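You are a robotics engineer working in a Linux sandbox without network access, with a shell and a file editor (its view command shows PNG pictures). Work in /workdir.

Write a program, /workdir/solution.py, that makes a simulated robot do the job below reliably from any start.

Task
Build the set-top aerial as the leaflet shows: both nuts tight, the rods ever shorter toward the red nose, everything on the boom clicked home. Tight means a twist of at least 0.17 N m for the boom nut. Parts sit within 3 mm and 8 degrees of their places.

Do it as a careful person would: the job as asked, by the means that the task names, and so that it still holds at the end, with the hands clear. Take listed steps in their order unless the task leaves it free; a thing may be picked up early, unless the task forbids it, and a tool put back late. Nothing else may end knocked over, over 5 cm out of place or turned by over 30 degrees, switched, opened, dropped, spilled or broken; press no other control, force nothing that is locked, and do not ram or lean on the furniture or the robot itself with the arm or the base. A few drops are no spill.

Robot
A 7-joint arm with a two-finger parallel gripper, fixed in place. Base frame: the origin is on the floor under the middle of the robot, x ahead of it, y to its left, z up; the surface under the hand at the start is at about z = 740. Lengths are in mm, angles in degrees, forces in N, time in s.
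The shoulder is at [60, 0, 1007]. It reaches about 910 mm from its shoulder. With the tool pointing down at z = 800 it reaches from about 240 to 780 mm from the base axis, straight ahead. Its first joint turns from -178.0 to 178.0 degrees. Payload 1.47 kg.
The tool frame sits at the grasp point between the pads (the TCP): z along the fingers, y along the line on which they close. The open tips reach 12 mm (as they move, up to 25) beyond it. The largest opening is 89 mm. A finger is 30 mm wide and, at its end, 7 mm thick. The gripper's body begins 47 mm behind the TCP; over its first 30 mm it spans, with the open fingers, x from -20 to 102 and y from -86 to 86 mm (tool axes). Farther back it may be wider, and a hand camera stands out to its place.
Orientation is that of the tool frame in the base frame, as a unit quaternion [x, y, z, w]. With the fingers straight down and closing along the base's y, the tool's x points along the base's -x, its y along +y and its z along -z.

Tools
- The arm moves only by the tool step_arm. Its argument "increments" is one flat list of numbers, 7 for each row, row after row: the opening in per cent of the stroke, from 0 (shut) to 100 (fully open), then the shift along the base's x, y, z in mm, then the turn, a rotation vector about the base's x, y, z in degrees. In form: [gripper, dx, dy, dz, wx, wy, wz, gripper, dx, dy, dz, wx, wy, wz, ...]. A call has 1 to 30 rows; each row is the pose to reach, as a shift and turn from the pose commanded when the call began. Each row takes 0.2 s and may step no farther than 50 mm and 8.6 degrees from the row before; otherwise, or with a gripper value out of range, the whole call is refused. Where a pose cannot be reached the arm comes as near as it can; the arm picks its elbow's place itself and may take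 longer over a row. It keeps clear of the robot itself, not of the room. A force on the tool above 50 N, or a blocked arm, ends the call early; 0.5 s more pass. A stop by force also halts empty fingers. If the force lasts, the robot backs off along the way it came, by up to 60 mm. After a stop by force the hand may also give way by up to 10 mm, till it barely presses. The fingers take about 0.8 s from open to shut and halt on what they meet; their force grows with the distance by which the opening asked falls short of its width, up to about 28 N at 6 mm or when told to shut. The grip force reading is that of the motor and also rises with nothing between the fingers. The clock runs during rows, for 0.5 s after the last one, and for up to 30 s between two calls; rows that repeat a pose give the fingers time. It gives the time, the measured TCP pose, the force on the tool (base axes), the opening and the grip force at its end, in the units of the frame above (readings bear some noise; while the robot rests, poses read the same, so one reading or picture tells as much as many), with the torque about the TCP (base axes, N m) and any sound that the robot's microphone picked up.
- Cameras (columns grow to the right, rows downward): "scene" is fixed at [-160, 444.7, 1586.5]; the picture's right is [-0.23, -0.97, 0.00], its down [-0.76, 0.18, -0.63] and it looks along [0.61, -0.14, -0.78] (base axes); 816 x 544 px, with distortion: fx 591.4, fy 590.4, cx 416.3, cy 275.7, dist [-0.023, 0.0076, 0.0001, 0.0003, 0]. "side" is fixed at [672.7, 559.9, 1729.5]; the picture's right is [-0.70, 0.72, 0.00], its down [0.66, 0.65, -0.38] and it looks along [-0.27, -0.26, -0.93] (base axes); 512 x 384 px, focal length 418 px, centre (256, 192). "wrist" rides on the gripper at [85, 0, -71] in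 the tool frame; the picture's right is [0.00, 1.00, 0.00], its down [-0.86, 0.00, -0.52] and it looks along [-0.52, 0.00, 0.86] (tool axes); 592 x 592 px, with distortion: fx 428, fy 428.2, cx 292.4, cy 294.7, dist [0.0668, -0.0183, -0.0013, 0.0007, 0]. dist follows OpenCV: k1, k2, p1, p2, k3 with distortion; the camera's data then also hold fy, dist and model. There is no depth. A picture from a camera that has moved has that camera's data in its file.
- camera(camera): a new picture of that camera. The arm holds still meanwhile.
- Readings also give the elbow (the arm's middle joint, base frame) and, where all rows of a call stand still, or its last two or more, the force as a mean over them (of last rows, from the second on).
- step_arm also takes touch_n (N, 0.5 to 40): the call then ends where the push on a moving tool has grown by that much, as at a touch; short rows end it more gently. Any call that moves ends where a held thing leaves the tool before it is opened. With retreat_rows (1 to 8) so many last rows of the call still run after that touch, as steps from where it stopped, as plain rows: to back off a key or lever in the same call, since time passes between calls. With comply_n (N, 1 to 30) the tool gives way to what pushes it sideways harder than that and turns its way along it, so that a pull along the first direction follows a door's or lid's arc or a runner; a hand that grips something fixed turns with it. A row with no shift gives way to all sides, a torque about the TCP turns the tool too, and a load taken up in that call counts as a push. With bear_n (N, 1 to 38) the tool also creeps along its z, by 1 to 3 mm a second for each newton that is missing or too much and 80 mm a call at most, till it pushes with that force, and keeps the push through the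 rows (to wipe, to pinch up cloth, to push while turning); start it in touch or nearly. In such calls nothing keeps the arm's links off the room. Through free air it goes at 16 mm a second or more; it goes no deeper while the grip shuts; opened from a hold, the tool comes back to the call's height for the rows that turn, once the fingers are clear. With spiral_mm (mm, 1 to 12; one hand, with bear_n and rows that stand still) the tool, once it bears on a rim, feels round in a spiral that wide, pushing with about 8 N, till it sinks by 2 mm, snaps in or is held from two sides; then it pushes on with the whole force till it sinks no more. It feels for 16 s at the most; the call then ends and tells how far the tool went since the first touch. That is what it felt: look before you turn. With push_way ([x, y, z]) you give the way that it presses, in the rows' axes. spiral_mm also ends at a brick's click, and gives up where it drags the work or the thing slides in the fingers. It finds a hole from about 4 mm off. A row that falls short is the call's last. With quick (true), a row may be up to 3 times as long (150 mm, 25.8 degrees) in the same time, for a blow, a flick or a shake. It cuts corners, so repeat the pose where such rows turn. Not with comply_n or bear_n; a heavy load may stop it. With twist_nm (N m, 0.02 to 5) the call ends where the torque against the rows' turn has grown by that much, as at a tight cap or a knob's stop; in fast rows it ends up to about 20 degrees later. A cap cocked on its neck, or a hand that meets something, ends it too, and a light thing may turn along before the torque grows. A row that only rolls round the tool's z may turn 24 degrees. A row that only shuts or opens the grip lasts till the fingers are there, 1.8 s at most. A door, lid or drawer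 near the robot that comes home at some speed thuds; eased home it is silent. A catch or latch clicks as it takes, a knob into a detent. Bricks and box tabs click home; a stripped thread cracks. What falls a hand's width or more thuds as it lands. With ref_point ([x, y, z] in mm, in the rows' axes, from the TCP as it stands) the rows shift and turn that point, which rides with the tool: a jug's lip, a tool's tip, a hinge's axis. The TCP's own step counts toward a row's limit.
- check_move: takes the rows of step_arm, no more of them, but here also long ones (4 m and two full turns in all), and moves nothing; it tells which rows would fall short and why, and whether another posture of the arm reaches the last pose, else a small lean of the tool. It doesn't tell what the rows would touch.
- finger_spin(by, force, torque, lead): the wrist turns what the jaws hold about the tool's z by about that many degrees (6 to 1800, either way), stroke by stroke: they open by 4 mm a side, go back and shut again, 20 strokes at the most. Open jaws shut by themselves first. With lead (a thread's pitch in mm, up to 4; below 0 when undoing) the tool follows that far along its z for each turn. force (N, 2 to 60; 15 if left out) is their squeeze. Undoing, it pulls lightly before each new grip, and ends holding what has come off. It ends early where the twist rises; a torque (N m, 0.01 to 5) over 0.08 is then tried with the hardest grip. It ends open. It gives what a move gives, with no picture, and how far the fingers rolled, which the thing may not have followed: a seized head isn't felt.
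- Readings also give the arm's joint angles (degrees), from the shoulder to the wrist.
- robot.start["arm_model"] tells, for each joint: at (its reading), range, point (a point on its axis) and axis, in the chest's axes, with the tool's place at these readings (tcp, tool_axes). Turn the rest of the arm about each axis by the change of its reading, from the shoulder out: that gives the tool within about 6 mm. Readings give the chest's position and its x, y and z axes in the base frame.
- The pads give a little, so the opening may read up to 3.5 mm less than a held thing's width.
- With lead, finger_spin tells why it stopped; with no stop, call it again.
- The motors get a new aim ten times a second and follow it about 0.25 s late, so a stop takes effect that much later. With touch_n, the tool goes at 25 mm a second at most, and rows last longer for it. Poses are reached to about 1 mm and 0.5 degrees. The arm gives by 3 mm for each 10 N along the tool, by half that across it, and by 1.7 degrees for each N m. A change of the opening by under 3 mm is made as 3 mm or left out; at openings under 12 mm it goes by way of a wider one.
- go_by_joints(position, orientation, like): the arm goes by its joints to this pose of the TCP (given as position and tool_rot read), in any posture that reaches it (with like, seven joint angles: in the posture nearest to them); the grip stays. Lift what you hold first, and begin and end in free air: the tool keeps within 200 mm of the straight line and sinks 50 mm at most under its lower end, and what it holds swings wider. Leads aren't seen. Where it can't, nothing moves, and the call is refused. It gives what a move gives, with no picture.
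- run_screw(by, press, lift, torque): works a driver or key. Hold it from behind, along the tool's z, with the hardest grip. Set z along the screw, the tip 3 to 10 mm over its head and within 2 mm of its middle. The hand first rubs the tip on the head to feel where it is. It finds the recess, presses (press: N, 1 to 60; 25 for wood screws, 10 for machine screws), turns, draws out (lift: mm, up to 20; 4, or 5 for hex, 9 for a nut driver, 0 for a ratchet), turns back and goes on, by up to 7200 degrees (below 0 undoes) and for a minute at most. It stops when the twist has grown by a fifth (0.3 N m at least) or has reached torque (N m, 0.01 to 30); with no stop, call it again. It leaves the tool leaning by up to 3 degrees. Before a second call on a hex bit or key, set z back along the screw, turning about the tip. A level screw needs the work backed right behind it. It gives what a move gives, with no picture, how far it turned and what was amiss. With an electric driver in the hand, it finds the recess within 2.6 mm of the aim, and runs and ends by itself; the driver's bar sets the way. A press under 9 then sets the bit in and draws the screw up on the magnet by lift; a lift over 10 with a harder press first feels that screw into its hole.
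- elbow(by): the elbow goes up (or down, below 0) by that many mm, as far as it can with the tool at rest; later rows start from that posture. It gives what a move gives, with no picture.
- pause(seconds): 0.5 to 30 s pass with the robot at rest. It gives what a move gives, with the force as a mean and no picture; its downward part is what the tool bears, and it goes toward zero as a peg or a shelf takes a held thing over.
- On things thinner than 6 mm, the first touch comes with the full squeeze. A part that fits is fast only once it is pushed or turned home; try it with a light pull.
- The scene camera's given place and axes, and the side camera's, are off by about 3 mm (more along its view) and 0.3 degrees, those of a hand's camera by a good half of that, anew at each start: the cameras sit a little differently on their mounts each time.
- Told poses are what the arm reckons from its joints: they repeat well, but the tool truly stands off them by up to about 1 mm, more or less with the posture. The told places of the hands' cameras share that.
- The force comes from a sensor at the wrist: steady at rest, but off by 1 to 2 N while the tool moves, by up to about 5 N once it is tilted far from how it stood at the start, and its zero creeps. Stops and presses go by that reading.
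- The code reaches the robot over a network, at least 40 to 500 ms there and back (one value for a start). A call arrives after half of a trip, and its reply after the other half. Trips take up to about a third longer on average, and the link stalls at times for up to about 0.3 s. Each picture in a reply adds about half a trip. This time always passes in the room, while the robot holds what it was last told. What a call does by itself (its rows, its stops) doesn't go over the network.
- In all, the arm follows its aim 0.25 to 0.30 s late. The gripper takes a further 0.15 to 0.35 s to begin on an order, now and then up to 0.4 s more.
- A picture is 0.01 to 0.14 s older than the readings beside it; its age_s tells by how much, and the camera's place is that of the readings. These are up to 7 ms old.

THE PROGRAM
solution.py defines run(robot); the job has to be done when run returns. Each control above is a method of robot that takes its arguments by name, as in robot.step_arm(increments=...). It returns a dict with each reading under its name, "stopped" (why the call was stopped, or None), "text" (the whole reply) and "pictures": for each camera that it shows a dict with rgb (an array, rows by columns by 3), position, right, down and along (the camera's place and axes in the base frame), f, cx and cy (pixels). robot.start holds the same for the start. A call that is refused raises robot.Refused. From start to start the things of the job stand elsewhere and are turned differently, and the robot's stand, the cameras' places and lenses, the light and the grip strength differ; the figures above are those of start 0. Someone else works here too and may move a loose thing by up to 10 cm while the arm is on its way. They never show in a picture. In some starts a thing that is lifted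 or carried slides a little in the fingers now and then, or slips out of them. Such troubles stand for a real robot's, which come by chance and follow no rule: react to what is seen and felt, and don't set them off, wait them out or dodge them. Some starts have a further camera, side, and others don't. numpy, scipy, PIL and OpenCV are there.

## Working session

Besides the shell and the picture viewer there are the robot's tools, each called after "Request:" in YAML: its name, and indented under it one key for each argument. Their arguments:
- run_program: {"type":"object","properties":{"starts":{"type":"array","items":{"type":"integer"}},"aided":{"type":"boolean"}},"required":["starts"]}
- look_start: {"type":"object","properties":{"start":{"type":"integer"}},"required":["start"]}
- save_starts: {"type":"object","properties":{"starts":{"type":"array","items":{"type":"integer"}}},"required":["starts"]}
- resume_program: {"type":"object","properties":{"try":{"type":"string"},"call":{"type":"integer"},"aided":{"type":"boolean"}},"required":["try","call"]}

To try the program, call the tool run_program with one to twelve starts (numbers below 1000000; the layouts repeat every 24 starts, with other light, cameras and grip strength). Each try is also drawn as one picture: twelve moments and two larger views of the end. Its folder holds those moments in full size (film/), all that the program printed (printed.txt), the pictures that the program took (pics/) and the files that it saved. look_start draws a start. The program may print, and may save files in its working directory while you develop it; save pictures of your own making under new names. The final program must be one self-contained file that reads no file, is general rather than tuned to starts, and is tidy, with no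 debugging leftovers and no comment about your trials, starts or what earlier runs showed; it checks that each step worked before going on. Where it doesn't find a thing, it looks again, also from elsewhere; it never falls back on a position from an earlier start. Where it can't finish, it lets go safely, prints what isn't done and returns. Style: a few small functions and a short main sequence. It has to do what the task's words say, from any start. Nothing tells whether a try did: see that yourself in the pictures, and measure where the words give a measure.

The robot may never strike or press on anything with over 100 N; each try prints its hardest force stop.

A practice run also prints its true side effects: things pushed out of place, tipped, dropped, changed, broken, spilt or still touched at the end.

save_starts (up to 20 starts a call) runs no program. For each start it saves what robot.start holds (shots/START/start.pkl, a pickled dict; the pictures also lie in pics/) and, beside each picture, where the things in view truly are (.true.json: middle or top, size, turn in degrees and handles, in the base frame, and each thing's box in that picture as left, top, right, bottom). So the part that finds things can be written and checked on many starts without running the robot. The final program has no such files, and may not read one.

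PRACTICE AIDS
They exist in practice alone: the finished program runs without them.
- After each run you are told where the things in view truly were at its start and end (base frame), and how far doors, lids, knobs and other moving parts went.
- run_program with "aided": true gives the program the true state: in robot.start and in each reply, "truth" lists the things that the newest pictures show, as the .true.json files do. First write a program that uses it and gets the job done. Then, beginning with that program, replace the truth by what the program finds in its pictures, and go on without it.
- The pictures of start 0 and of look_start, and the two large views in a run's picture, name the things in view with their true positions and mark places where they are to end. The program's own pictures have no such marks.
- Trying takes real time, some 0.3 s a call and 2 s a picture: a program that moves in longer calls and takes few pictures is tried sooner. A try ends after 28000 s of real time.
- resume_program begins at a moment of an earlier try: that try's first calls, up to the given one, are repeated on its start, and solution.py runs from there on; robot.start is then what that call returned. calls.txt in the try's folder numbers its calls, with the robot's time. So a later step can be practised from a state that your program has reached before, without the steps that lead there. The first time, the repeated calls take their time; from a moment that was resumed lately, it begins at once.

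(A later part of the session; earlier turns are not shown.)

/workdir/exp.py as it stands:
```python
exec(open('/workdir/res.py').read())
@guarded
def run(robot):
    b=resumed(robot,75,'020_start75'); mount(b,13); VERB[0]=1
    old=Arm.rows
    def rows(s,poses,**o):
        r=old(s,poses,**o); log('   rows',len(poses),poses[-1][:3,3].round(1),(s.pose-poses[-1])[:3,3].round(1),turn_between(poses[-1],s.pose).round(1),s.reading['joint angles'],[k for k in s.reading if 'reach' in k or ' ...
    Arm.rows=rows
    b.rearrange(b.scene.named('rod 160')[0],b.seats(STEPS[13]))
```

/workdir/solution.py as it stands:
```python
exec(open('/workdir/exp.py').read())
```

```bash
cd /workdir; ls; wc -l src/*; cat dev.py; cat build.py; cat lg.sh
```

```text
__pycache__
build.py
calib_dims.py
calib_foot.py
cam.py
col.py
col2.py
dev.py
e1.py
e2.py
e3.py
e4.py
e5.py
e6.py
ed.py
ex.py
exp.py
h.py
lg.sh
mc.py
mcd.py
mont.py
off.py
ov.py
pics
pm.py
prof.py
res.py
runs
shots
solution.py
src
start0
t1.py
t10.py
t11.py
t12.py
t13.py
t2.py
t3.py
t4.py
t5.py
t6.py
t7.py
t8.py
t9.py
tab.py
tab.txt
tb.py
td.py
tk.py
tp.py
tpall.sh
v
  216 src/a_geometry.py
   62 src/b_parts.py
  187 src/c_vision.py
  179 src/d_arm.py
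  103 src/e_bench.py
  120 src/f_find.py
  310 src/g_world.py
  247 src/h_plan.py
  143 src/i_handle.py
  280 src/j_build.py
 1847 total
import glob,os,sys,time,json
for _f in sorted(glob.glob('/workdir/src/[a-y]_*.py')): exec(compile(open(_f).read(),_f,'exec'))
_log=open('log.txt','w')
def log(*a):
    print(*a,file=_log,flush=True)
def say(arm,tag):
    r=arm.reading
    t=[l for l in r['text'].split('\n') if not l.startswith(('chest','elbow','joint','tool_rot','position','clock','force:','wrist_t','finger_'))]
    log(tag,r['position'],'F',r['force'],'T',r['wrist_torque'],'gap',r['finger_gap'],r['finger_force'],' | '.join(t),[k for k in r if k not in ('stopped','text','clock','position','tool_rot','force','wrist_torque','finger_gap','finger_force','joint angles','elbow','chest position','chest axes','pictures','truth')])
import pickle
_B=[None]; _T=time.time()
def NOTE(*a):
    b=_B[0]
    log(f"[{b.arm.reading['clock'] if b else 0:.0f}|{_N[0]}]",*a)
_N=[0]; VERB=[0]
def _count(robot):
    class R:
        start=robot.start; Refused=robot.Refused
        def __getattr__(s,k):
            f=getattr(robot,k)
            def g(**kw):
                _N[0]+=1; r=f(**kw)
                if r.get('heard') or VERB[0]: log(f"  <{_N[0]} {k}>",r.get('heard',''),r.get('position'),r.get('mean force',r.get('force')),r.get('wrist_torque'),r.get('finger_gap'),r.get('stopped') or '')
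                return r
            return g
    return R()
def WHERE(S,p):
    if p.pose is None: return 'NONE'
    q=carry(inv(S.board.pose),p.place); return f"u{q[0]:.0f} v{q[1]:.0f} z{q[2]-S.board.top:.0f} tilt{angle(p.pose[:3,2],Z):.0f}"
def HOOK(b):
    _B[0]=b; S=b.scene
    if S.board is None: return
    log('he',S.mounting[:3,3].round(2),turn_between(np.eye(4),S.mounting).round(2),'top',S.board.top,S.board.half,len(S.fixtures))
    pickle.dump(dict(parts=[(p.name,p.pose,p.flat) for p in S.parts],board=S.board.__dict__,fixtures=S.fixtures,mounting=S.mounting,tone=S.tone),open('scene.pkl','wb'))
_run=run
def run(robot):
    try: _run(_count(robot))
    except Exception:
        import traceback; log(traceback.format_exc())
    log('real',time.time()-_T)
import glob,re,ast,sys
parts=[]
for f in sorted(glob.glob('/workdir/src/[a-y]_*.py')):
    parts.append('\n'.join(l for l in open(f).read().split('\n') if not re.match(r'\s*(NOTE|HOOK)\(',l)).strip('\n'))
text='\n\n\n'.join(parts)+'\n'
tree=ast.parse(text)
assert not re.search('NOTE|HOOK|WHERE',text)
open(sys.argv[1] if len(sys.argv)>1 else '/workdir/solution.py','w').write(text)
# unused things
words=re.findall(r'[A-Za-z_]\w*',text)
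import collections; c=collections.Counter(words)
for n in ast.walk(tree):
    if isinstance(n,(ast.FunctionDef,ast.ClassDef)) and c[n.name]<2 and not n.name.startswith('__') and n.name!='run': print('unused',n.name)
    if isinstance(n,ast.FunctionDef):
        st={x.id for x in ast.walk(n) if isinstance(x,ast.Name) and isinstance(x.ctx,ast.Store)}
        ld={x.id for x in ast.walk(n) if isinstance(x,ast.Name) and isinstance(x.ctx,ast.Load)}
        for v in st-ld-{'_'}: print('unused local',n.name,v)
        if n.end_lineno-n.lineno>32: print('long',n.name,n.end_lineno-n.lineno)
    if isinstance(n,ast.Name) and isinstance(n.ctx,ast.Store) and n.id.isupper() and c[n.id]<2: print('unused const',n.id)
print(len(text.split('\n')),'lines;',sum(len(l)>120 for l in text.split('\n')),'over 120')
#!/bin/bash
# lg.sh RUN [pattern]
for d in /workdir/runs/$1*; do echo "== $d"; sed 's/array//g; s/np.float64//g; s/; the commanded pose.*one//; s/; the commanded pose.*got//; s/the force on the tool changed by as much as was asked/touch/; s/stopped in row/row/; s/  */ /g; s/\[ /[/g' $d/log.txt | grep -E "${2:-.}" | cut -c1-${3:-200}; done
```

```bash
cd /workdir; cat src/j_build.py src/i_handle.py
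```

```text
# ---------------------------------------------------------------- building

Step = collections.namedtuple("Step", "name base seat entry")
Step.__doc__ = "A part, what it goes on, its place on the foot, and how far above that it meets its guide."
BOOM_SEAT = PLATE_TOP + PILLAR_TOP
NUT_SEAT, SADDLE_SEAT = BOOM_SEAT + BOOM_TOP, BOOM_SEAT + BOOM_TOP - 10.7
STEPS = [
    *(Step("pillar", "foot", (x, 0, PLATE_TOP), STUD_TOP - PLATE_TOP) for x in STUDS),
    Step("boom", "foot", (0, 0, BOOM_SEAT), STUD_TOP - BOOM_SEAT),
    *(Step("nut", "boom", (x, 0, NUT_SEAT), STUD_TOP - NUT_SEAT) for x in STUDS),
    Step("box", "boom", (SEATS["box"], 0, SADDLE_SEAT), 10.7),
    Step("lid", "box", (SEATS["box"], 0, SADDLE_SEAT + 26.1), 6.6),
    *(Step(name, "boom", (SEATS[name], 0, SADDLE_SEAT), 10.7) for name in ("reflector", *RODS)),
]
CLIPPED = ("lid", *SEATS)
SIGHT = 24
THREAD_PITCH, NUT_TORQUE, HARDEST_PUSH = 1.0, 0.35, 32


class Builder(Handler):
    """Mounts parts on the foot."""

    def seats(self, step):
        """The poses that a step's part may have when mounted."""
        yaws = range(0, 360, {"boom": 360, "pillar": 15, "nut": 15}.get(step.name, 180))
        return [self.scene.foot.pose @ shift(step.seat) @ turn(Z, yaw) for yaw in yaws]

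    def outlook(self, steps):
        return [carry(self.seats(step)[0], SHAPES[step.name].cloud) for step in steps]

    def make_way(self, step):
        """Moves a loose part that this step would hem in; tells whether there was one."""
        coming, first = self.outlook([step]), STEPS.index(step)
        for k, later in enumerate(STEPS[first:]):
            for part in self.scene.known():
                if (part.name == later.name != step.name and not part.mounted
                        and np.linalg.norm((coming[0] - part.place)[:, :2], axis=1).min() < 70
                        and Room(self.scene, part, coming).hems_in(self.seats(later))
                        and self.rearrange(part, self.seats(later), self.outlook(STEPS[first:first + k]))):
                    return True
        return False

    def clear_round(self, part):
        """Moves a loose neighbour away from a part that can't be taken; tells whether there was one."""
        gaps = {other: cKDTree(part.cloud).query(other.cloud)[0].min()
                for other in self.scene.known([part]) if not other.mounted}
        return any(self.rearrange(other, self.seats(next(step for step in STEPS if step.name == other.name)))
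                   for other in sorted(gaps, key=gaps.get) if gaps[other] < 22)

    def handiest(self, name, tools):
        """Which of the tool's poses leaves the wrist the most room; a nut needs it for turning."""
        joints = [self.arm.kinematics.solve(shift(Z * 30) @ tool) for tool in tools]
        return int(np.argmin([999 if q is None else abs(q[6] + 135 * (name == "nut")) for q in joints]))

    def line_up(self, step, way):
        """Measures the held part and its base in one picture; gives the tool's pose at the seat."""
        arm, scene = self.arm, self.scene
        for _ in range(3):
            view = scene.look()
            self.hold = scene.measure_hold(self.hold, view)
            scene.refresh(scene.named(step.base)[0], view)
            home = self.seats(step)[way] @ inv(self.hold)
            above = shift(Z * (step.entry + SIGHT)) @ home
            if alike(above, arm.pose, 3, 1.5):
                break
            arm.follow(above)
        return home

    def aim_at(self, entry):
        """Goes to a pose, and makes up for some of what the arm misses it by."""
        arm = self.arm
        arm.follow(entry, pace=5, touch_n=4)
        miss = np.r_[entry[:2, 3] - arm.pose[:2, 3], 0, turn_between(arm.pose, entry)]
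        NOTE("miss", miss.round(2))
        if norm(miss) > 0.6:
            arm.rows([nudge(arm.aim, miss / 2, arm.aim[:3, 3])])

    def lower(self, home, slack):
        """Lowers the held part over its guide, feeling round if it meets the rim; tells whether it got there."""
        arm = self.arm
        for trial in range(3):
            arm.move(shift(Z * (home[2, 3] - 3 - arm.aim[2, 3])) @ arm.aim, pace=3, touch_n=3)
            NOTE("lowered", round(arm.pose[2, 3] - home[2, 3], 1), carry(inv(home), arm.pose[:3, 3])[:2].round(2), arm.force)
            self.check_hold()
            if arm.pose[2, 3] < home[2, 3] + slack:
                return True
            if trial == 1:
                arm.rows([arm.aim] * 5, bear_n=8, spiral_mm=3)
                NOTE("spiral", arm.reading["stopped"], arm.reading.get("the tool went since the first touch"))
                arm.move(arm.pose)
        return False

    def press(self, rest):
        """Presses straight down till a clip snaps in, and eases off to a light push; tells whether one did."""
        arm, clips = self.arm, self.arm.clips
        for _ in range(14):
            push = arm.force - rest
            if arm.clips > clips or push[2] > HARDEST_PUSH:
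                break
            arm.rows([shift(0.3 * push[0], 0.3 * push[1], -3) @ arm.aim] * 2)
        snapped = arm.clips > clips
        NOTE("pressed", snapped, push.round(1), arm.pose[:3, 3])
        arm.move(shift(Z * -1.8 * snapped) @ arm.pose, pace=4)
        return snapped

    def press_on(self, part):
        """Checks that a clipped part is in its place, and presses it down with the finger tips."""
        arm, scene, gap = self.arm, self.scene, 12 * (part.name in ("box", "lid"))
        tools = [part.pose @ tool_at(Z * part.shape.high[2], way, 0, 0, gap) for way in (X, -X)]
        tool, arm.opening, part.mounted = tools[self.handiest(part.name, tools)], opening(gap), False
        arm.travel(hovering(tool), scene.ceiling)
        scene.sight(part, scene.look(), ON_SEAT)
        rest = arm.force
        arm.move(shift(Z * -3) @ tool, pace=4, touch_n=4)
        self.press(rest)
        arm.follow(hovering(tool), pace=10)
        part.mounted = True

    def clipped(self):
        return [part for part in self.scene.parts if part.mounted and part.name in CLIPPED]

    def secure(self, place):
        """If a clip was heard to pop, presses on the clipped parts, the nearest first, till it has snapped again."""
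        for part in sorted(self.clipped(), key=lambda part: norm(part.place - place)):
            if self.arm.clips < len(self.clipped()):
                NOTE("secure", part.name, self.arm.clips)
                self.press_on(part)
        self.arm.clips = len(self.clipped())

    def holds_fast(self, rest):
        """Tries the held part with a light pull."""
        arm, start = self.arm, self.arm.pose
        for _ in range(12):
            if (arm.force - rest)[2] < -2.5 or arm.pose[2, 3] > start[2, 3] + 2.5:
                break
            arm.rows([shift(Z) @ arm.aim] * 2)
        fast = (arm.force - rest)[2] < -2.5 and arm.pose[2, 3] < start[2, 3] + 1.5
        NOTE("pull", fast, arm.force - rest, arm.pose[2, 3] - start[2, 3])
        arm.move(start)
        return fast

    def start_thread(self, rest):
        """Turns the nut most of a turn onto its stud; tells whether the thread has caught."""
        arm, start = self.arm, self.arm.aim
        stud = (arm.pose @ self.hold)[:3, 3]
        arm.move(*(nudge(start, np.r_[0, 0, -1.5 - THREAD_PITCH * degrees / 360, 0, 0, -degrees], stud)
                   for degrees in range(0, 281, 40)), twist_nm=0.25)
        NOTE("thread", arm.reading["stopped"], arm.force, arm.pose[:3, 3] - start[:3, 3])
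        arm.move(arm.pose)
        return self.holds_fast(rest)

    def tighten(self, nut):
        """Spins a nut down its stud till the twist rises."""
        arm = self.arm
        for _ in range(5):
            over = shift(nut.pose[:3, 3] + Z * (6 + tip_reach(24))) @ down(heading(-arm.pose[:3, 0]))
            arm.follow(over, pace=4, touch_n=5)
            reading = arm.call("finger_spin", by=900, force=15, torque=NUT_TORQUE, lead=0.1)
            NOTE("spin", reading["fingers rolled"], reading["stopped"], reading["position"])
            if "twist" in (reading["stopped"] or ""):
                return
        raise Setback("the nut does not get tight")

    def fasten(self, step, home):
        """Takes the held part down to its seat and makes it fast there; tells whether it is."""
        rest = self.arm.force
        if step.name == "nut":
            return self.lower(home, 11) and self.start_thread(rest)
        return (self.lower(home, min(4, step.entry / 2))
                and (step.name not in CLIPPED or self.press(rest) or self.holds_fast(rest)))

    def insert(self, step):
        """Brings the held part onto its seat; it backs off and aims anew if the part won't go."""
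        arm, height = self.arm, self.scene.ceiling
        way = self.handiest(step.name, [seat @ inv(self.hold) for seat in self.seats(step)])
        for _ in range(4):
            arm.travel(shift(Z * (step.entry + SIGHT)) @ self.seats(step)[way] @ inv(self.hold), height)
            home = self.line_up(step, way)
            self.aim_at(shift(Z * (step.entry + 3)) @ home)
            if self.fasten(step, home):
                NOTE("home", step.name, carry(inv(home), arm.pose[:3, 3]).round(2))
                return
            if arm.move(shift(Z * (home[2, 3] + step.entry + 10 - arm.aim[2, 3])) @ arm.aim, pace=3, touch_n=7):
                arm.move(arm.pose)
                self.let_go(self.grip.width + 4)
                raise Setback("it is stuck")
        raise Setback("it does not go on")

    def finish(self, step, part):
        """Lets go of a part on its seat, tightens it if it is a nut, and checks that it stays."""
        arm, scene = self.arm, self.scene
        self.let_go(self.grip.width + (3.5 if step.name in RODS else 6))
        part.pose, part.flat = min(self.seats(step), key=lambda seat: norm(turn_between(seat, part.pose))), True
        if step.name == "nut":
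            self.tighten(part)
        arm.follow(shift(Z * HOVER) @ arm.aim, pace=10)
        if scene.sight(part, scene.look(), ON_SEAT)[2, 3] > part.pose[2, 3] + 3:
            raise Setback("it has not stayed on its seat")
        NOTE("done", step.name, arm.clips)
        part.mounted = True
        self.secure(part.place)

    def lies_on_seat(self, step, part):
        return any(norm((part.pose - seat)[:2, 3]) < 4 and -4 < (part.pose - seat)[2, 3] < step.entry + 2
                   and norm(turn_between(seat, part.pose)) < 12 for seat in self.seats(step))

    def settle(self, step, part):
        """Tries a part that already lies on its seat, and puts it on anew if it is loose."""
        if step.name in CLIPPED:
            self.press_on(part)
            part.mounted = self.arm.clips >= len(self.clipped())
        if not part.mounted:
            grips = [grip._replace(gap=grip.width + (3.5 if step.name in RODS else 9))
                     for grip in mounting_grips(step.name) if not grip.cost]
            self.grasp(part, grips[self.handiest(step.name, [part.pose @ grip.tool for grip in grips])])
            home = shift(self.seats(step)[0][:3, 3] - part.pose[:3, 3]) @ self.arm.pose
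            if not (self.lower(home, 4) if step.base == "foot" else self.holds_fast(self.arm.force)):
                self.insert(step)
            self.finish(step, part)

    def advance(self, step, trial):
        """Mounts a step's part, or does something that has to come first."""
        parts, seats = self.locate(step.name), self.seats(step)
        for part in parts:
            if self.lies_on_seat(step, part):
                self.settle(step, part)
                return
        if self.make_way(step):
            return
        for part in parts:
            if grip := Room(self.scene, part).mounting_grip(part.pose, seats):
                self.take(part, grip)
                self.insert(step)
                self.finish(step, part)
                return
        part = parts[trial % len(parts)]
        if not (self.rearrange(part, seats) or self.clear_round(part)):
            part.doubted = True

    def to_do(self):
        return [step for step in STEPS
                if not any(part.mounted and self.lies_on_seat(step, part) for part in self.scene.named(step.name))]

    def build(self):
        """Does the leaflet's steps in their order, with new tries after setbacks."""
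        trials = collections.Counter()
        while to_do := self.to_do():
            step = to_do[0]
            trials[step] += 1
            if trials[step] > 15:
                raise GiveUp(f"the {step.name} could not be mounted")
            self.last_grasp = None
            try:
                self.advance(step, trials[step])
            except Setback as setback:
                NOTE("SETBACK", step.name, setback, self.arm.reading["stopped"])
                if self.last_grasp is not None:
                    self.scene.failed_grasps.append(self.last_grasp)
                self.free_hand()

    def withdraw(self):
        """Empties the hand and lifts it clear of everything."""
        arm, scene = self.arm, self.scene
        with contextlib.suppress(Setback, GiveUp):
            self.free_hand()
        with contextlib.suppress(Setback):
            arm.move(arm.raised(arm.aim, scene.ceiling + 60 if scene.board else 0))


def run(robot):
    builder = Builder(robot)
    HOOK(builder)
    try:
        builder.scene.survey()
        HOOK(builder)
        builder.build()
        print("The aerial is built.")
    except (Setback, GiveUp) as trouble:
        print(f"Stopped, since {trouble}. Not mounted: {', '.join(step.name for step in builder.to_do())}.")
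    builder.withdraw()
# ---------------------------------------------------------------- taking and moving parts

class Handler:
    """Takes parts, sets them down and finds them again."""

    def __init__(self, robot):
        self.arm = Arm(robot)
        self.scene = Scene(self.arm)
        self.grip = self.hold = self.origin = self.last_grasp = None

    def locate(self, name):
        """The loose parts of this name, after a new look at whatever is in doubt."""
        scene = self.scene
        if any(part.mounted and part.doubted for part in scene.parts):
            scene.find_aerial()
        if sought := [part for part in scene.parts if part.doubted or (part.name == name and part.pose is None)]:
            scene.search(sought)
        if not (found := [part for part in scene.known() if part.name == name and not part.mounted]):
            raise GiveUp(f"the {name} is nowhere to be seen")
        return found

    def way_out(self, part, grip, pose, loaded):
        straight = shift(Z * 5) @ pose @ grip.tool if loaded else hovering(pose @ grip.tool)
        return Room(self.scene, part).way_out(grip, pose, loaded) or [straight, straight]

    def grasp(self, part, grip):
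        """Looks at a part from close by and shuts the fingers on it."""
        arm, scene = self.arm, self.scene
        hover, aside = self.way_out(part, grip, part.pose, False)
        arm.opening, self.last_grasp = opening(grip.gap), part.pose @ grip.tool
        arm.travel(aside, scene.ceiling)
        try:
            arm.follow(hover, pace=15, touch_n=6)
            if not scene.hidden(part, part.pose, hover):
                scene.refresh(part, scene.look())
            tool = part.pose @ grip.tool
            arm.follow(tool @ shift(0, 0, 20 - HOVER), pace=12, touch_n=5)
            arm.move(tool, pace=4, touch_n=4)
            if norm(arm.pose[:3, 3] - tool[:3, 3]) > 2:
                raise Setback("the fingers met something")
            arm.fingers(0)
            NOTE("gripped", part.name, arm.gap, grip.width, (arm.pose - tool)[:3, 3].round(1))
            if not -4 < arm.gap - grip.width < 3:
                raise Setback("the fingers missed it")
        except Setback:
            part.doubted = True
            arm.fingers(grip.gap)
            arm.move(hover, aside, pace=20)
            raise
        miss = carry(inv(arm.pose), tool[:3, 3]) * (1, 0, 1)
        self.grip, self.hold, self.origin = grip, shift(miss) @ inv(grip.tool), part.pose
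        scene.in_hand, arm.load = part, carry(self.hold, part.shape.corners)

    def take(self, part, grip):
        """Grasps a part and lifts it clear of what is round it."""
        self.grasp(part, grip)
        near, aside = self.way_out(part, grip, part.pose, True)
        self.arm.follow(near, aside, pace=15)
        if self.arm.move(shift(Z * 25) @ aside, pace=5, touch_n=6):
            raise Setback("it did not come away freely")

    def let_go(self, gap):
        arm, part = self.arm, self.scene.in_hand
        part.pose = arm.pose @ self.hold
        arm.fingers(gap)
        self.scene.in_hand, arm.load = None, np.zeros((0, 3))

    def carry_over(self, tool):
        """Brings the held part over a place; high enough, within reach, for a bar that swings down."""
        arm, ceiling = self.arm, self.scene.ceiling
        length = np.linalg.norm(arm.load, axis=1).max() * (self.grip.cost > OFF_CENTRE / 2)
        try:
            for arm.swing in (length, length / 2, 0):
                if (above := arm.overhead(tool, ceiling)) and arm.overhead(arm.aim, ceiling):
                    break
            arm.travel(above[0] if above else tool, ceiling)
        finally:
            arm.swing = 0

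    def trail(self, tool):
        """Draws a bar that has swung down in the fingers over the board, so that it comes level again."""
        arm, height = self.arm, self.arm.pose[2, 3] - tool[2, 3]
        heavy_side = unit(tool[:3, 0] * (1, 1, 0)) * np.sign(carry(self.hold, self.scene.in_hand.shape.middle)[0])
        arc = [shift(height * (heavy_side * (1 - np.sin(t)) + Z * np.cos(t))) @ tool for t in np.radians(range(0, 90, 8))]
        NOTE("trail", height)
        arm.move(shift(Z * 15) @ arm.pose, shift(Z * 15) @ arc[0], *arc, pace=5, touch_n=12)

    def set_down(self, pose):
        """Lowers the held part till it touches, and draws the hand away."""
        arm, scene, part = self.arm, self.scene, self.scene.in_hand
        grip = self.grip._replace(tool=inv(self.hold))
        tool, (near, aside) = pose @ grip.tool, self.way_out(part, grip, pose, True)
        self.carry_over(shift(Z * 30) @ aside)
        self.check_hold()
        touched = arm.move(aside, near, pace=5, touch_n=4) or arm.move(shift(Z * -11) @ tool, pace=3, touch_n=4)
        NOTE("set down", part.name, (arm.pose - tool)[:3, 3].round(1), arm.reading["stopped"])
        self.check_hold()
        unsure = angle(pose[:3, 2], Z) > 3 or arm.pose[2, 3] > tool[2, 3] + 3
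        if arm.pose[2, 3] > tool[2, 3] + 10 and np.abs(arm.load).max() > 60:
            self.trail(tool)
        if not touched or arm.pose[2, 3] > tool[2, 3] + 20:
            scene.fixtures = np.r_[scene.fixtures, carry(pose, part.shape.cloud) + Z * 5]
            raise Setback("it does not rest on the board there")
        self.let_go(grip.gap)
        flat = scene.laid_flat(part.name, part.pose)
        part.doubted = unsure or flat is None
        arm.follow(*self.way_out(part, grip, part.pose, False), pace=10)
        part.pose, part.flat = (part.pose if flat is None else flat), flat is not None

    def rearrange(self, part, seats, to_come=()):
        """Moves a part to where it is easier to take, and rights it if it can; tells whether it did."""
        if not (plan := Room(self.scene, part).rearrangement(seats, Room(self.scene, part, to_come))):
            NOTE("no way", part.name, WHERE(self.scene, part))
            return False
        grip, pose = plan
        NOTE("rearrange", part.name, WHERE(self.scene, part), ">", round(angle(pose[:3, 2], Z)), "lean", round(angle((part.pose @ grip.tool)[:3, 2], -Z)), round(angle((pose @ grip.tool)[:3, 2], -Z)), grip[1:3], grip.tool[:3, 3].round(), carry(inv(self.scene.board.pose), pose[:3, 3]).round())
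        self.take(part, grip)
        self.set_down(pose)
        return True

    def holds(self):
        return self.arm.gap > self.grip.width - 5

    def check_hold(self):
        if not self.holds():
            raise Setback("it slipped out of the fingers")

    def free_hand(self):
        """After a setback: puts down the part that is still held, or notes where it fell."""
        arm, scene, part = self.arm, self.scene, self.scene.in_hand
        for trial in range(4):
            if scene.in_hand and not arm.rows([arm.pose] * 4) and self.holds():
                attitude = shift(-self.origin[:3, 3]) @ self.origin
                others = Room(scene, part).resting_poses(self.grip, attitude, 8)
                with contextlib.suppress(Setback):
                    self.set_down(next(others, self.origin) if trial else self.origin)
        if scene.in_hand:
            if self.holds():
                arm.move(shift(Z * (TABLE - arm.aim[2, 3])) @ arm.aim, pace=4, touch_n=4)
            self.let_go(self.grip.gap)
            part.pose, part.doubted = dropped(part.shape, part.pose, [scene.board.top]), True
```

```bash
cd /workdir; python3 build.py; cp solution.py v/sol_a.py; cat src/d_arm.py src/g_world.py
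```

```text
long match_edges 41
1822 lines; 5 over 120
# ---------------------------------------------------------------- the arm

JOINT_ROOM = np.array([[5, 5, 5, 42, 60, 105, 20], [5, 5, 5, 8, 60, 25, 20]])


def pose_of(reading):
    pose = shift(reading["position"])
    pose[:3, :3] = Rotation.from_quat(reading["tool_rot"]).as_matrix()
    return pose


def opening(gap):
    """A gap between the fingers in per cent of their stroke."""
    return float(np.clip(gap / 0.889, 0, 100))


def down(yaw):
    """The tool pointing straight down, its camera on the side opposite to this heading."""
    return turn(Z, yaw) @ np.diag([-1.0, 1, -1, 1])


class Kinematics:
    """Tells the joint angles for a pose of the tool, with the elbow upright."""

    def __init__(self, start):
        model, chest = start["arm_model"], shift(start["chest position"])
        chest[:3, :3] = np.transpose(start["chest axes"])
        self.zero, self.limits = np.array(model["at"]), np.array(model["range"])
        self.points, self.axes = carry(chest, model["point"]), unit(np.array(model["axis"]) @ chest[:3, :3].T)
        self.tool = shift(model["tcp"])
        self.tool[:3, :3] = Rotation.from_matrix(np.transpose(model["tool_axes"])).as_matrix()
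        self.tool, self.shoulder = chest @ self.tool, self.points[1]

    def forward(self, joints):
        """The tool's pose, and its motion per degree of each joint."""
        pose, points, axes = np.eye(4), [], []
        for point, axis, degrees in zip(self.points, self.axes, joints - self.zero):
            points.append(carry(pose, point))
            axes.append(pose[:3, :3] @ axis)
            step = turn(axis, degrees)
            step[:3, 3] = point - step[:3, :3] @ point
            pose = pose @ step
        pose = pose @ self.tool
        return pose, np.c_[np.radians(np.cross(axes, pose[:3, 3] - points)), axes].T

    def solve(self, pose):
        """Joint angles with room to spare on all sides, or None."""
        bearing = heading(pose[:3, 3] - 200 * pose[:3, 2] - self.shoulder)
        joints = np.array([bearing, 20, 0, 100, 0, 80, 0.0])
        joints[6] = heading(self.forward(joints)[0][:3, :3].T @ pose[:3, 0])
        free, weight = [0, 1, 3, 4, 5, 6], np.array([1, 1, 1, 4, 4, 4])
        for _ in range(25):
            reached, slopes = self.forward(joints)
            error = np.r_[pose[:3, 3] - reached[:3, 3], turn_between(reached, pose)] * weight
            if norm(error) < 0.5:
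                joints[6] = wrap(joints[6])
                inside = (joints > self.limits[:, 0] + JOINT_ROOM[0]) & (joints < self.limits[:, 1] - JOINT_ROOM[1])
                return joints if inside.all() else None
            slopes = slopes[:, free] * weight[:, None]
            step = np.linalg.solve(slopes.T @ slopes + 0.02 * np.eye(6), slopes.T @ error)
            joints[free] += step * min(1, 25 / np.abs(step).max())
        return None


def between(start, end, pace):
    """Poses along the straight way from one pose to another, at most `pace` mm and 8 degrees apart."""
    step = np.r_[end[:3, 3] - start[:3, 3], turn_between(start, end)]
    count = int(np.ceil(max(norm(step[:3]) / pace, norm(step[3:]) / 8) - 0.001))
    return [nudge(start, step * (k + 1) / count, start[:3, 3]) for k in range(count)]


class Arm:
    """Moves the tool through poses and keeps the latest readings."""

    def __init__(self, robot):
        self.robot, self.kinematics = robot, Kinematics(robot.start)
        self.reading, self.aim, self.opening = robot.start, pose_of(robot.start), 100
        self.load, self.swing, self.clips = np.zeros((0, 3)), 0, 0

    @property
    def pose(self):
        return pose_of(self.reading)

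    @property
    def gap(self):
        return self.reading["finger_gap"]

    @property
    def force(self):
        return np.array(self.reading.get("mean force", self.reading["force"]))

    def call(self, control, **arguments):
        """Runs a control that ends wherever it ends, and counts the clips heard to snap in or pop out."""
        try:
            self.reading = getattr(self.robot, control)(**arguments)
        except self.robot.Refused as refusal:
            raise Setback(f"{control} was refused") from refusal
        self.aim = self.pose
        heard = str(self.reading.get("heard", ""))
        self.clips += heard.count("snap") + heard.count("click") - heard.count("pop")
        return self.reading

    def rows(self, poses, **options):
        """Runs one row for each pose; tells why that was stopped, if it was."""
        steps = [[self.opening, *(pose[:3, 3] - self.aim[:3, 3]), *turn_between(self.aim, pose)] for pose in poses]
        self.call("step_arm", increments=np.round(steps, 3).ravel().tolist(), **options)
        if "out of reach" in self.reading["text"]:
            return None if alike(self.pose, poses[-1], 3, 2) else "out of reach"
        if not self.reading["stopped"] and "bear_n" not in options:
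            self.aim = poses[-1]
        return self.reading["stopped"]

    def move(self, *stations, pace=45, **options):
        """Goes in straight lines through the stations; tells why that was stopped, if it was."""
        poses = [pose for a, b in zip((self.aim, *stations), stations) for pose in between(a, b, pace)]
        for first in range(0, len(poses), 20):
            if stopped := self.rows(poses[first:first + 20], **options):
                return stopped
        return None

    def fingers(self, gap):
        """Opens or shuts the fingers where the tool stands."""
        self.opening = opening(gap)
        self.rows([self.aim] * 3)

    def bearing(self, point):
        return heading(point - self.kinematics.shoulder)

    def reaches(self, pose):
        return self.kinematics.solve(pose) is not None

    def raised(self, pose, height):
        """The pose lifted, if need be, till the hand and what it holds, even swung down, are above a height."""
        lowest = carry(pose, np.r_[hand_shape(20).corners, hand_shape(89).corners, self.load])[:, 2].min()
        return shift(Z * max(height - min(lowest, pose[2, 3] - self.swing), 0)) @ pose

    def follow(self, *stations, **options):
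        """Goes to each station in turn, where nothing should be in the way."""
        for station in stations:
            if self.move(station, **options) or norm(self.pose[:3, 3] - station[:3, 3]) > 5:
                raise Setback("the hand was stopped on its way")

    def overhead(self, pose, height):
        """A reachable pose over this one, above a height, with its joint angles; or None."""
        above = self.raised(pose, height)
        inward = shift(-8 * unit((pose[:3, 3] - self.kinematics.shoulder) * (1, 1, 0)))
        for _ in range(6):
            if (joints := self.kinematics.solve(above)) is not None:
                return above, joints
            above = inward @ above
        return None

    def waypoints(self, above, joints, height):
        """Poses on the way to another, turned as the joints would turn; a load keeps to the straight line."""
        start = np.array(self.reading["joint angles"])
        count = int(np.abs(joints - start).max() / 25) + 1
        for share in np.arange(1, count) / count:
            pose = self.kinematics.forward(start + (joints - start) * share)[0]
            place = self.aim[:3, 3] * (1 - share) + above[:3, 3] * share
            straight = len(self.load) and self.overhead(shift(place - pose[:3, 3]) @ pose, height)
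            yield (straight or self.overhead(pose, height) or [self.raised(pose, height)])[0]

    def travel(self, target, height):
        """Goes to a pose by a way that stays above a height and within the joints' ranges."""
        if not (goal := self.overhead(target, height)):
            raise Setback("a pose is out of reach")
        self.follow((self.overhead(self.aim, height) or [self.raised(self.aim, height)])[0])
        above, end = goal
        if self.move(*self.waypoints(above, end, height), above):
            raise Setback("the hand was stopped on its way")
        if abs(self.reading["joint angles"][4] - end[4]) > 12:
            with contextlib.suppress(Setback):
                self.call("elbow", by=60)
        self.follow(target)

    def picture(self):
        return View(self.robot.camera(camera="wrist")["pictures"]["wrist"], Shape(finger_solids(self.gap)))


# ---------------------------------------------------------------- what is known of the scene

ROUGH = (8, 8, 8, 15, 15, 20)
ON_FLOOR = (4, 4, 0.05, 0.01, 0.01, 6)
ON_SEAT = (2, 2, 3, 1, 3, 3)
FINE = (3, 2, 1.5, 1.5)
CLOSE = (12, 8, 5, 3, 2.5, 2, 2)
GOOD_FIT, TIPPED, LEANING = 0.25, 0.85, 0.7


class Part:
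    def __init__(self, name):
        self.name, self.shape, self.has_bar = name, SHAPES[name], name in (*RODS, "reflector")
        self.pose, self.flat, self.doubted, self.mounted = None, False, False, name == "foot"

    @property
    def place(self):
        return carry(self.pose, self.shape.core)

    @property
    def cloud(self):
        return carry(self.pose, self.shape.cloud)

    def covers(self, point, margin):
        return self.shape.distances(carry(inv(self.pose), [point])).min() < margin


class Scene:
    """The parts and the board, measured with the hand camera."""

    def __init__(self, arm):
        self.arm, self.board, self.tone, self.in_hand = arm, None, None, None
        self.mounting, self.fixtures, self.failed_grasps = np.eye(4), np.zeros((0, 3)), []
        self.parts = [Part(name) for name in ("foot", "boom", "reflector", *RODS, "box", "lid",
                                              "nut", "nut", "pillar", "pillar")]
        self.foot = self.parts[0]

    def named(self, name):
        return [part for part in self.parts if part.name == name]

    def known(self, but=()):
        return [part for part in self.parts if part.pose is not None and part not in (*but, self.in_hand)]

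    def near(self, point, but):
        """The known parts that might hide something at a point."""
        return [part for part in self.known(but) if part.covers(point, 70)]

    def hidden(self, part, pose, tool):
        """Whether other parts hide most of a part at this pose from the camera of a tool."""
        points, eye = carry(pose, part.shape.cloud[::3]), (tool @ CAMERA)[:3, 3]
        points = points[np.linalg.norm(points - tool[:3, 3], axis=1) < 130]
        hides = np.zeros(len(points), bool)
        for other in self.near(carry(pose, part.shape.core), [part]):
            hides |= other.shape.hides(carry(inv(other.pose), points), carry(inv(other.pose), eye), 1)
        return hides.mean() > 0.6

    def detect(self, parts, views):
        """Looks for parts anywhere in the views; those that aren't found are left without a pose."""
        last = {part: [] if part.pose is None else [part.pose] for part in parts}
        for part in parts:
            part.pose, part.doubted = None, False
        for name in dict.fromkeys(part.name for part in parts):
            shape, tried = SHAPES[name], []
            for guess in guesses(name, views, self.board, self.known()):
                tried.append(fit(shape, guess, closest(views, carry(guess, shape.core), 3), ROUGH, (10, 6, 4, 2.5)))
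            tried.sort(key=lambda pair: -pair[1] * (LEANING if self.laid_flat(name, pair[0]) is None else 1))
            for part in (part for part in parts if part.name == name):
                free = [pose for pose in last[part] + [pose for pose, _ in tried]
                        if not any(other.covers(carry(pose, shape.core), 2) and other is not self.foot
                                   for other in self.known())]
                fits = [self.measure(part, pose, views) for pose in free[:7]]
                fits = [result for result in fits if any(alike(result[0], pose, 3, 8) for pose in last[part])
                        or not self.clashes(carry(result[0], shape.cloud))]
                pose, score, flat = max(fits, key=lambda result: result[1], default=(None, 0, False))
                part.pose, part.flat = (pose if score > GOOD_FIT else None), flat
                NOTE("detect", name, round(score, 2), flat, WHERE(self, part))

    def clashes(self, points):
        """Whether some points lie well inside the board, the leaflet or a known part."""
        sunk = (points[:, 2] < self.board.top - 4) & (self.board.overhang(points) < -8)
        return (sunk.any() or self.board.before_leaflet(points.mean(0)[None]) < -8
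                or any(part.shape.distances(carry(inv(part.pose), points)).min() < -3.5 for part in self.known()))

    def floors(self, name):
        return self.board.top + np.array([0, -BOARD_THICKNESS, *[BATTEN] * (name == "boom")])

    def laid_flat(self, name, pose):
        """The pose laid flat on a floor, if it nearly lies so; else None."""
        flat, corners = settled(SHAPES[name], pose, self.floors(name)), SHAPES[name].corners
        return flat if np.abs(carry(flat, corners) - carry(pose, corners))[:, 2].max() < 4.5 else None

    def measure(self, part, guess, views):
        """Fits a part in several views; gives its pose, the score and whether it lies flat."""
        place = carry(guess, part.shape.core)
        views, others = closest(views, place, 5), self.near(place, [part])
        pose, score = fit(part.shape, guess, views, ROUGH, (4, *FINE), others)
        if (flat := self.laid_flat(part.name, pose)) is not None:
            flat, flat_score = fit(part.shape, flat, views, ON_FLOOR, (3, *FINE), others)
            if flat_score > LEANING * score:
                return flat, flat_score * (1 if is_upright(flat) else TIPPED), True
        grounded = dropped(part.shape, pose, self.floors(part.name))
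        return (grounded if abs(grounded[2, 3] - pose[2, 3]) < 3.5 else pose), LEANING * score, False

    def calibrate(self, views, reaches):
        """Finds how the camera sits on the hand, by making all views agree on the parts."""
        parts = self.known()
        slack = np.concatenate([(3, 3, 3, 0.3, 0.3, 0.3), *[ON_FLOOR if part.flat else ROUGH for part in parts],
                                *[(0.3, 0.3, 0.3, 0.08, 0.08, 0.08)] * len(views)])
        state, first = np.zeros(len(slack)), 6 + 6 * len(parts)
        state[:6] = *self.mounting[:3, 3], *turn_between(np.eye(4), self.mounting)
        for view in views:
            view.pose = view.told @ self.mounting
        for reach in reaches:
            normal, pull = np.diag(slack ** -2.0), -state / slack ** 2
            for (i, part), (j, view) in itertools.product(enumerate(parts), enumerate(views)):
                if match := match_edges(view, part.shape, part.pose, reach, self.near(part.place, [part])):
                    points, normals, offsets, sure, _ = match
                    eye = -pixel_slopes(view, points, normals, view.eye)
                    slopes = np.c_[eye[:, :3] @ view.pose[:3, :3], eye[:, 3:] @ view.pose[:3, :3],
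                                   pixel_slopes(view, points, normals, part.place), eye]
                    index = np.r_[0:6, 6 + 6 * i:12 + 6 * i, first + 6 * j:first + 6 * j + 6]
                    weighted = slopes.T * sure / (1 + (offsets / (reach / 2)) ** 2) ** 2 / 2
                    normal[np.ix_(index, index)] += weighted @ slopes
                    pull[index] += weighted @ offsets
            step = np.linalg.solve(normal, pull)
            state += step
            self.mounting = shift(state[:3]) @ turn(state[3:6])
            for part, move in zip(parts, step[6:first].reshape(-1, 6)):
                part.pose = nudge(part.pose, move, part.place)
            for view, stray in zip(views, state[first:].reshape(-1, 6)):
                view.pose = nudge(view.told @ self.mounting, stray, view.told[:3, 3])

    def calibrate_on_foot(self, views):
        """A first calibration, so that the heights seen can be trusted: the foot rests on the board."""
        foot = self.foot
        for guess in foot_guesses("foot", views, self.board, ()):
            foot.pose, foot.flat = fit(foot.shape, guess, views, ON_FLOOR, (12, 8, 6))[0], True
            self.calibrate(views, (10, 8, 6, 4, *FINE))
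            NOTE("he", self.mounting[:3, 3].round(2), turn_between(np.eye(4), self.mounting).round(2))

    @property
    def ceiling(self):
        """The height above which the hand can go anywhere."""
        tops = [carry(part.pose, part.shape.corners)[:, 2].max() for part in self.known()]
        return max(tops + [self.board.top + STUD_TOP]) + 15

    def look(self):
        view = self.arm.picture()
        view.pose = view.told @ self.mounting
        self.tone = view.balance(self.tone)
        return view

    def look_at(self, point, distance, bearings, most=3):
        views = []
        for pose in lookouts(self.arm, point, distance, bearings)[:most]:
            self.arm.travel(pose, self.ceiling + 20)
            views.append(self.look())
        return views

    def sweep(self, distance, bearings):
        """Views of the whole board and what is round it."""
        return [view for k, x in enumerate((-0.78, 0, 0.78)) for view in self.look_at(
            carry(self.board.pose, (x * self.board.half[0], 0, self.board.top)), distance, bearings[::(-1) ** k])]

    def strayed(self, views, but):
        """Measures anew the loose parts that the views show; gives those that have left their places."""
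        for part in self.known(but):
            if not part.mounted and sum(view.shows(part.place[None], 25)[0] for view in views) > 1:
                pose, score, flat = self.measure(part, part.pose, views)
                if score < 1.5 * GOOD_FIT:
                    NOTE("strayed", part.name, round(score, 2))
                    yield part
                else:
                    part.pose, part.flat = pose, flat

    def search(self, parts):
        """Looks for parts round their last places, and then everywhere from new sides."""
        places = [part.place for part in parts if part.pose is not None]
        views = [view for place in distinct([(0, place) for place in places], 60)
                 for view in self.look_at(place, 330, (-50, -310, -180, -100, -260))]
        parts = [*parts, *self.strayed(views, parts)]
        for distance, bearings in ((400, (-45, -315)), (340, (-110, -250)), (460, (-25, -180, -335)), (0, ())):
            if views:
                self.detect(parts, views)
            if not (parts := [part for part in parts if part.pose is None]) or not bearings:
                return
            views += self.sweep(distance, bearings)

    def find_aerial(self):
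        """Looks for the foot where it has been shifted to; what is mounted goes with it."""
        foot = self.foot
        views = self.look_at(foot.place, 400, (-50, -310, -180, -100, -260))
        tried = [foot.pose, *foot_guesses("foot", views, self.board, ())]
        pose, score = max((fit(foot.shape, guess, views, (15, 15, *ON_FLOOR[2:]), (24, 16, *CLOSE)) for guess in tried),
                          key=lambda result: result[1])
        NOTE("aerial", round(score, 2), (pose - foot.pose)[:3, 3].round(1))
        if score > GOOD_FIT:
            self.move(foot, pose @ turn(Z, 180 * (pose[:3, 0] @ foot.pose[:3, 0] < 0)))
        for part in self.parts:
            part.doubted &= not part.mounted

    def move(self, part, pose):
        """Notes a part's new pose; the rest of the aerial goes with a mounted part."""
        change = pose @ inv(part.pose)
        for other in self.known():
            if other is part or (part.mounted and other.mounted):
                other.pose = change @ other.pose

    def sight(self, part, view, slack):
        """Fits a part, with what is mounted on it, to one close view; it has to show near its place."""
        shape, group = part.shape, [part]
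        for other in self.known([part]):
            if part.mounted and other.mounted and other.pose[2, 3] > part.pose[2, 3]:
                shape = shape.joined(other.shape, carry(inv(part.pose), other.pose[:3, 3]))
                group.append(other)
        others = self.near(part.place, group) + [other for other in self.parts if other is self.in_hand]
        pose, score = fit(shape, part.pose, [view], slack, CLOSE, others)
        NOTE("sight", part.name, round(score, 2), (carry(pose, part.shape.core) - part.place).round(2), turn_between(part.pose, pose).round(2))
        if score < GOOD_FIT or norm(carry(pose, part.shape.core) - part.place) > 6:
            part.doubted = True
            raise Setback(f"the {part.name} is not where it should be")
        return pose

    def refresh(self, part, view):
        self.move(part, self.sight(part, view, ON_FLOOR if part.flat else (3, 3, 0.7, 2, 2, 3)))

    def measure_hold(self, hold, view):
        """Where the held part is in the tool's frame; it may have slid in the fingers."""
        tool, shape = view.tool, self.in_hand.shape
        firm, slid = (fit(shape, tool @ hold, [view], slack, reaches, axes=tool) for slack, reaches in (
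            ((1.5, 1, 0.3, 0.1, 0.3, 0.1), CLOSE), ((6, 1, 6, 0.3, 12, 0.3), (24, 16, *CLOSE))))
        apart = np.abs(carry(firm[0], shape.corners) - carry(slid[0], shape.corners)).max()
        pose, score = slid if apart > 2.5 and slid[1] > firm[1] + 0.1 else firm
        NOTE("hold", self.in_hand.name, "slid" if pose is slid[0] else "firm", *((round(r[1], 2), (inv(tool) @ r[0] - hold)[:3, 3].round(2), turn_between(hold, inv(tool) @ r[0]).round(1)) for r in (firm, slid)))
        if score < GOOD_FIT:
            raise Setback("it does not sit in the fingers as it should")
        self.in_hand.pose = pose
        return inv(tool) @ pose

    def note_fixtures(self, views):
        """Notes the board's rim and the wooden battens on it as things to keep clear of."""
        area = self.board.area(0)
        wood = agreed(views, "wood", area + Z * BATTEN) > 0.5
        wood = cv2.morphologyEx(wood.view(np.uint8), cv2.MORPH_OPEN, disc(9)) > 0
        inside = self.board.overhang(area)
        self.fixtures = np.r_[area[wood & (inside < -10)] + Z * BATTEN, area[inside > -CELL / 2 - 1]]

    def find_board(self):
        """Finds the board from the first picture and a look round from high above it."""
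        arm, shoulder = self.arm, self.arm.kinematics.shoulder
        views, place = [View(arm.robot.start["pictures"]["wrist"], Shape(finger_solids(arm.gap)))], arm.pose[:3, 3]
        self.tone = views[0].board_tone()
        if self.tone is not None:
            views[0].balance(self.tone)
            with contextlib.suppress(Setback):
                place = Board(views, TABLE).pose[:3, 3]
        out = (place - shoulder) * (1, 1, 0)
        place = at_level(shoulder + unit(out) * np.clip(norm(out), 350, 520), TABLE + 350)
        poses = [shift(place) @ down(arm.bearing(place) + bearing) for bearing in (-60, -180, -300)]
        with contextlib.suppress(Setback):
            arm.call("go_by_joints", position=place.tolist(), like=arm.kinematics.solve(poses[0]).tolist(),
                     orientation=Rotation.from_matrix(poses[0][:3, :3]).as_quat().tolist())
        for pose in poses:
            arm.travel(pose, TABLE + 200)
            views.append(arm.picture())
        tones = [tone for view in views if (tone := view.board_tone()) is not None]
        if not tones:
            raise Setback("the board is not in sight")
        self.tone = np.median(tones, 0)
        for view in views:
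            view.balance(self.tone)
        self.board = Board(views, TABLE + BOARD_THICKNESS)
        return views

    def feel_board(self):
        """Touches a bare spot of the board to learn its height."""
        arm, spot = self.arm, Room(self, None).spots[0]
        pose = shift(spot + Z * tip_reach(20)) @ down(arm.bearing(spot) - 180)
        arm.opening = opening(20)
        arm.travel(shift(Z * 12) @ pose, self.ceiling)
        arm.move(shift(Z * -12) @ pose, pace=2, touch_n=3)
        rise = arm.pose[2, 3] - pose[2, 3]
        NOTE("board", rise)
        arm.follow(shift(Z * 20) @ arm.aim)
        if abs(rise) < 4:
            self.board.top += rise
            for part in self.known():
                part.pose = shift(Z * rise) @ part.pose

    def survey(self):
        """Finds the board and the parts, and calibrates the camera on them."""
        views = self.find_board()
        for _ in range(2):
            middle = self.board.pose[:3, 3]
            views += self.sweep(380, (-305, -55))
            self.board = Board(views, self.board.top)
            if norm(self.board.pose[:3, 3] - middle) < 50:
                break
        self.calibrate_on_foot(views)
        self.detect(self.parts, views)
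        self.note_fixtures(views)
        self.feel_board()
        self.calibrate(views, (4, 3, 2, *FINE[1:]))
        self.detect([part for part in self.parts if not part.flat], views)
        self.search([part for part in self.parts if part.pose is None or not (part.flat and is_upright(part.pose))])
        if self.foot.pose is None:
            raise GiveUp("the foot is nowhere to be seen")
        self.foot.pose = self.foot.pose @ turn(Z, 180 * (self.foot.pose[:3, 0] @ self.board.pose[:3, 0] < 0))
```

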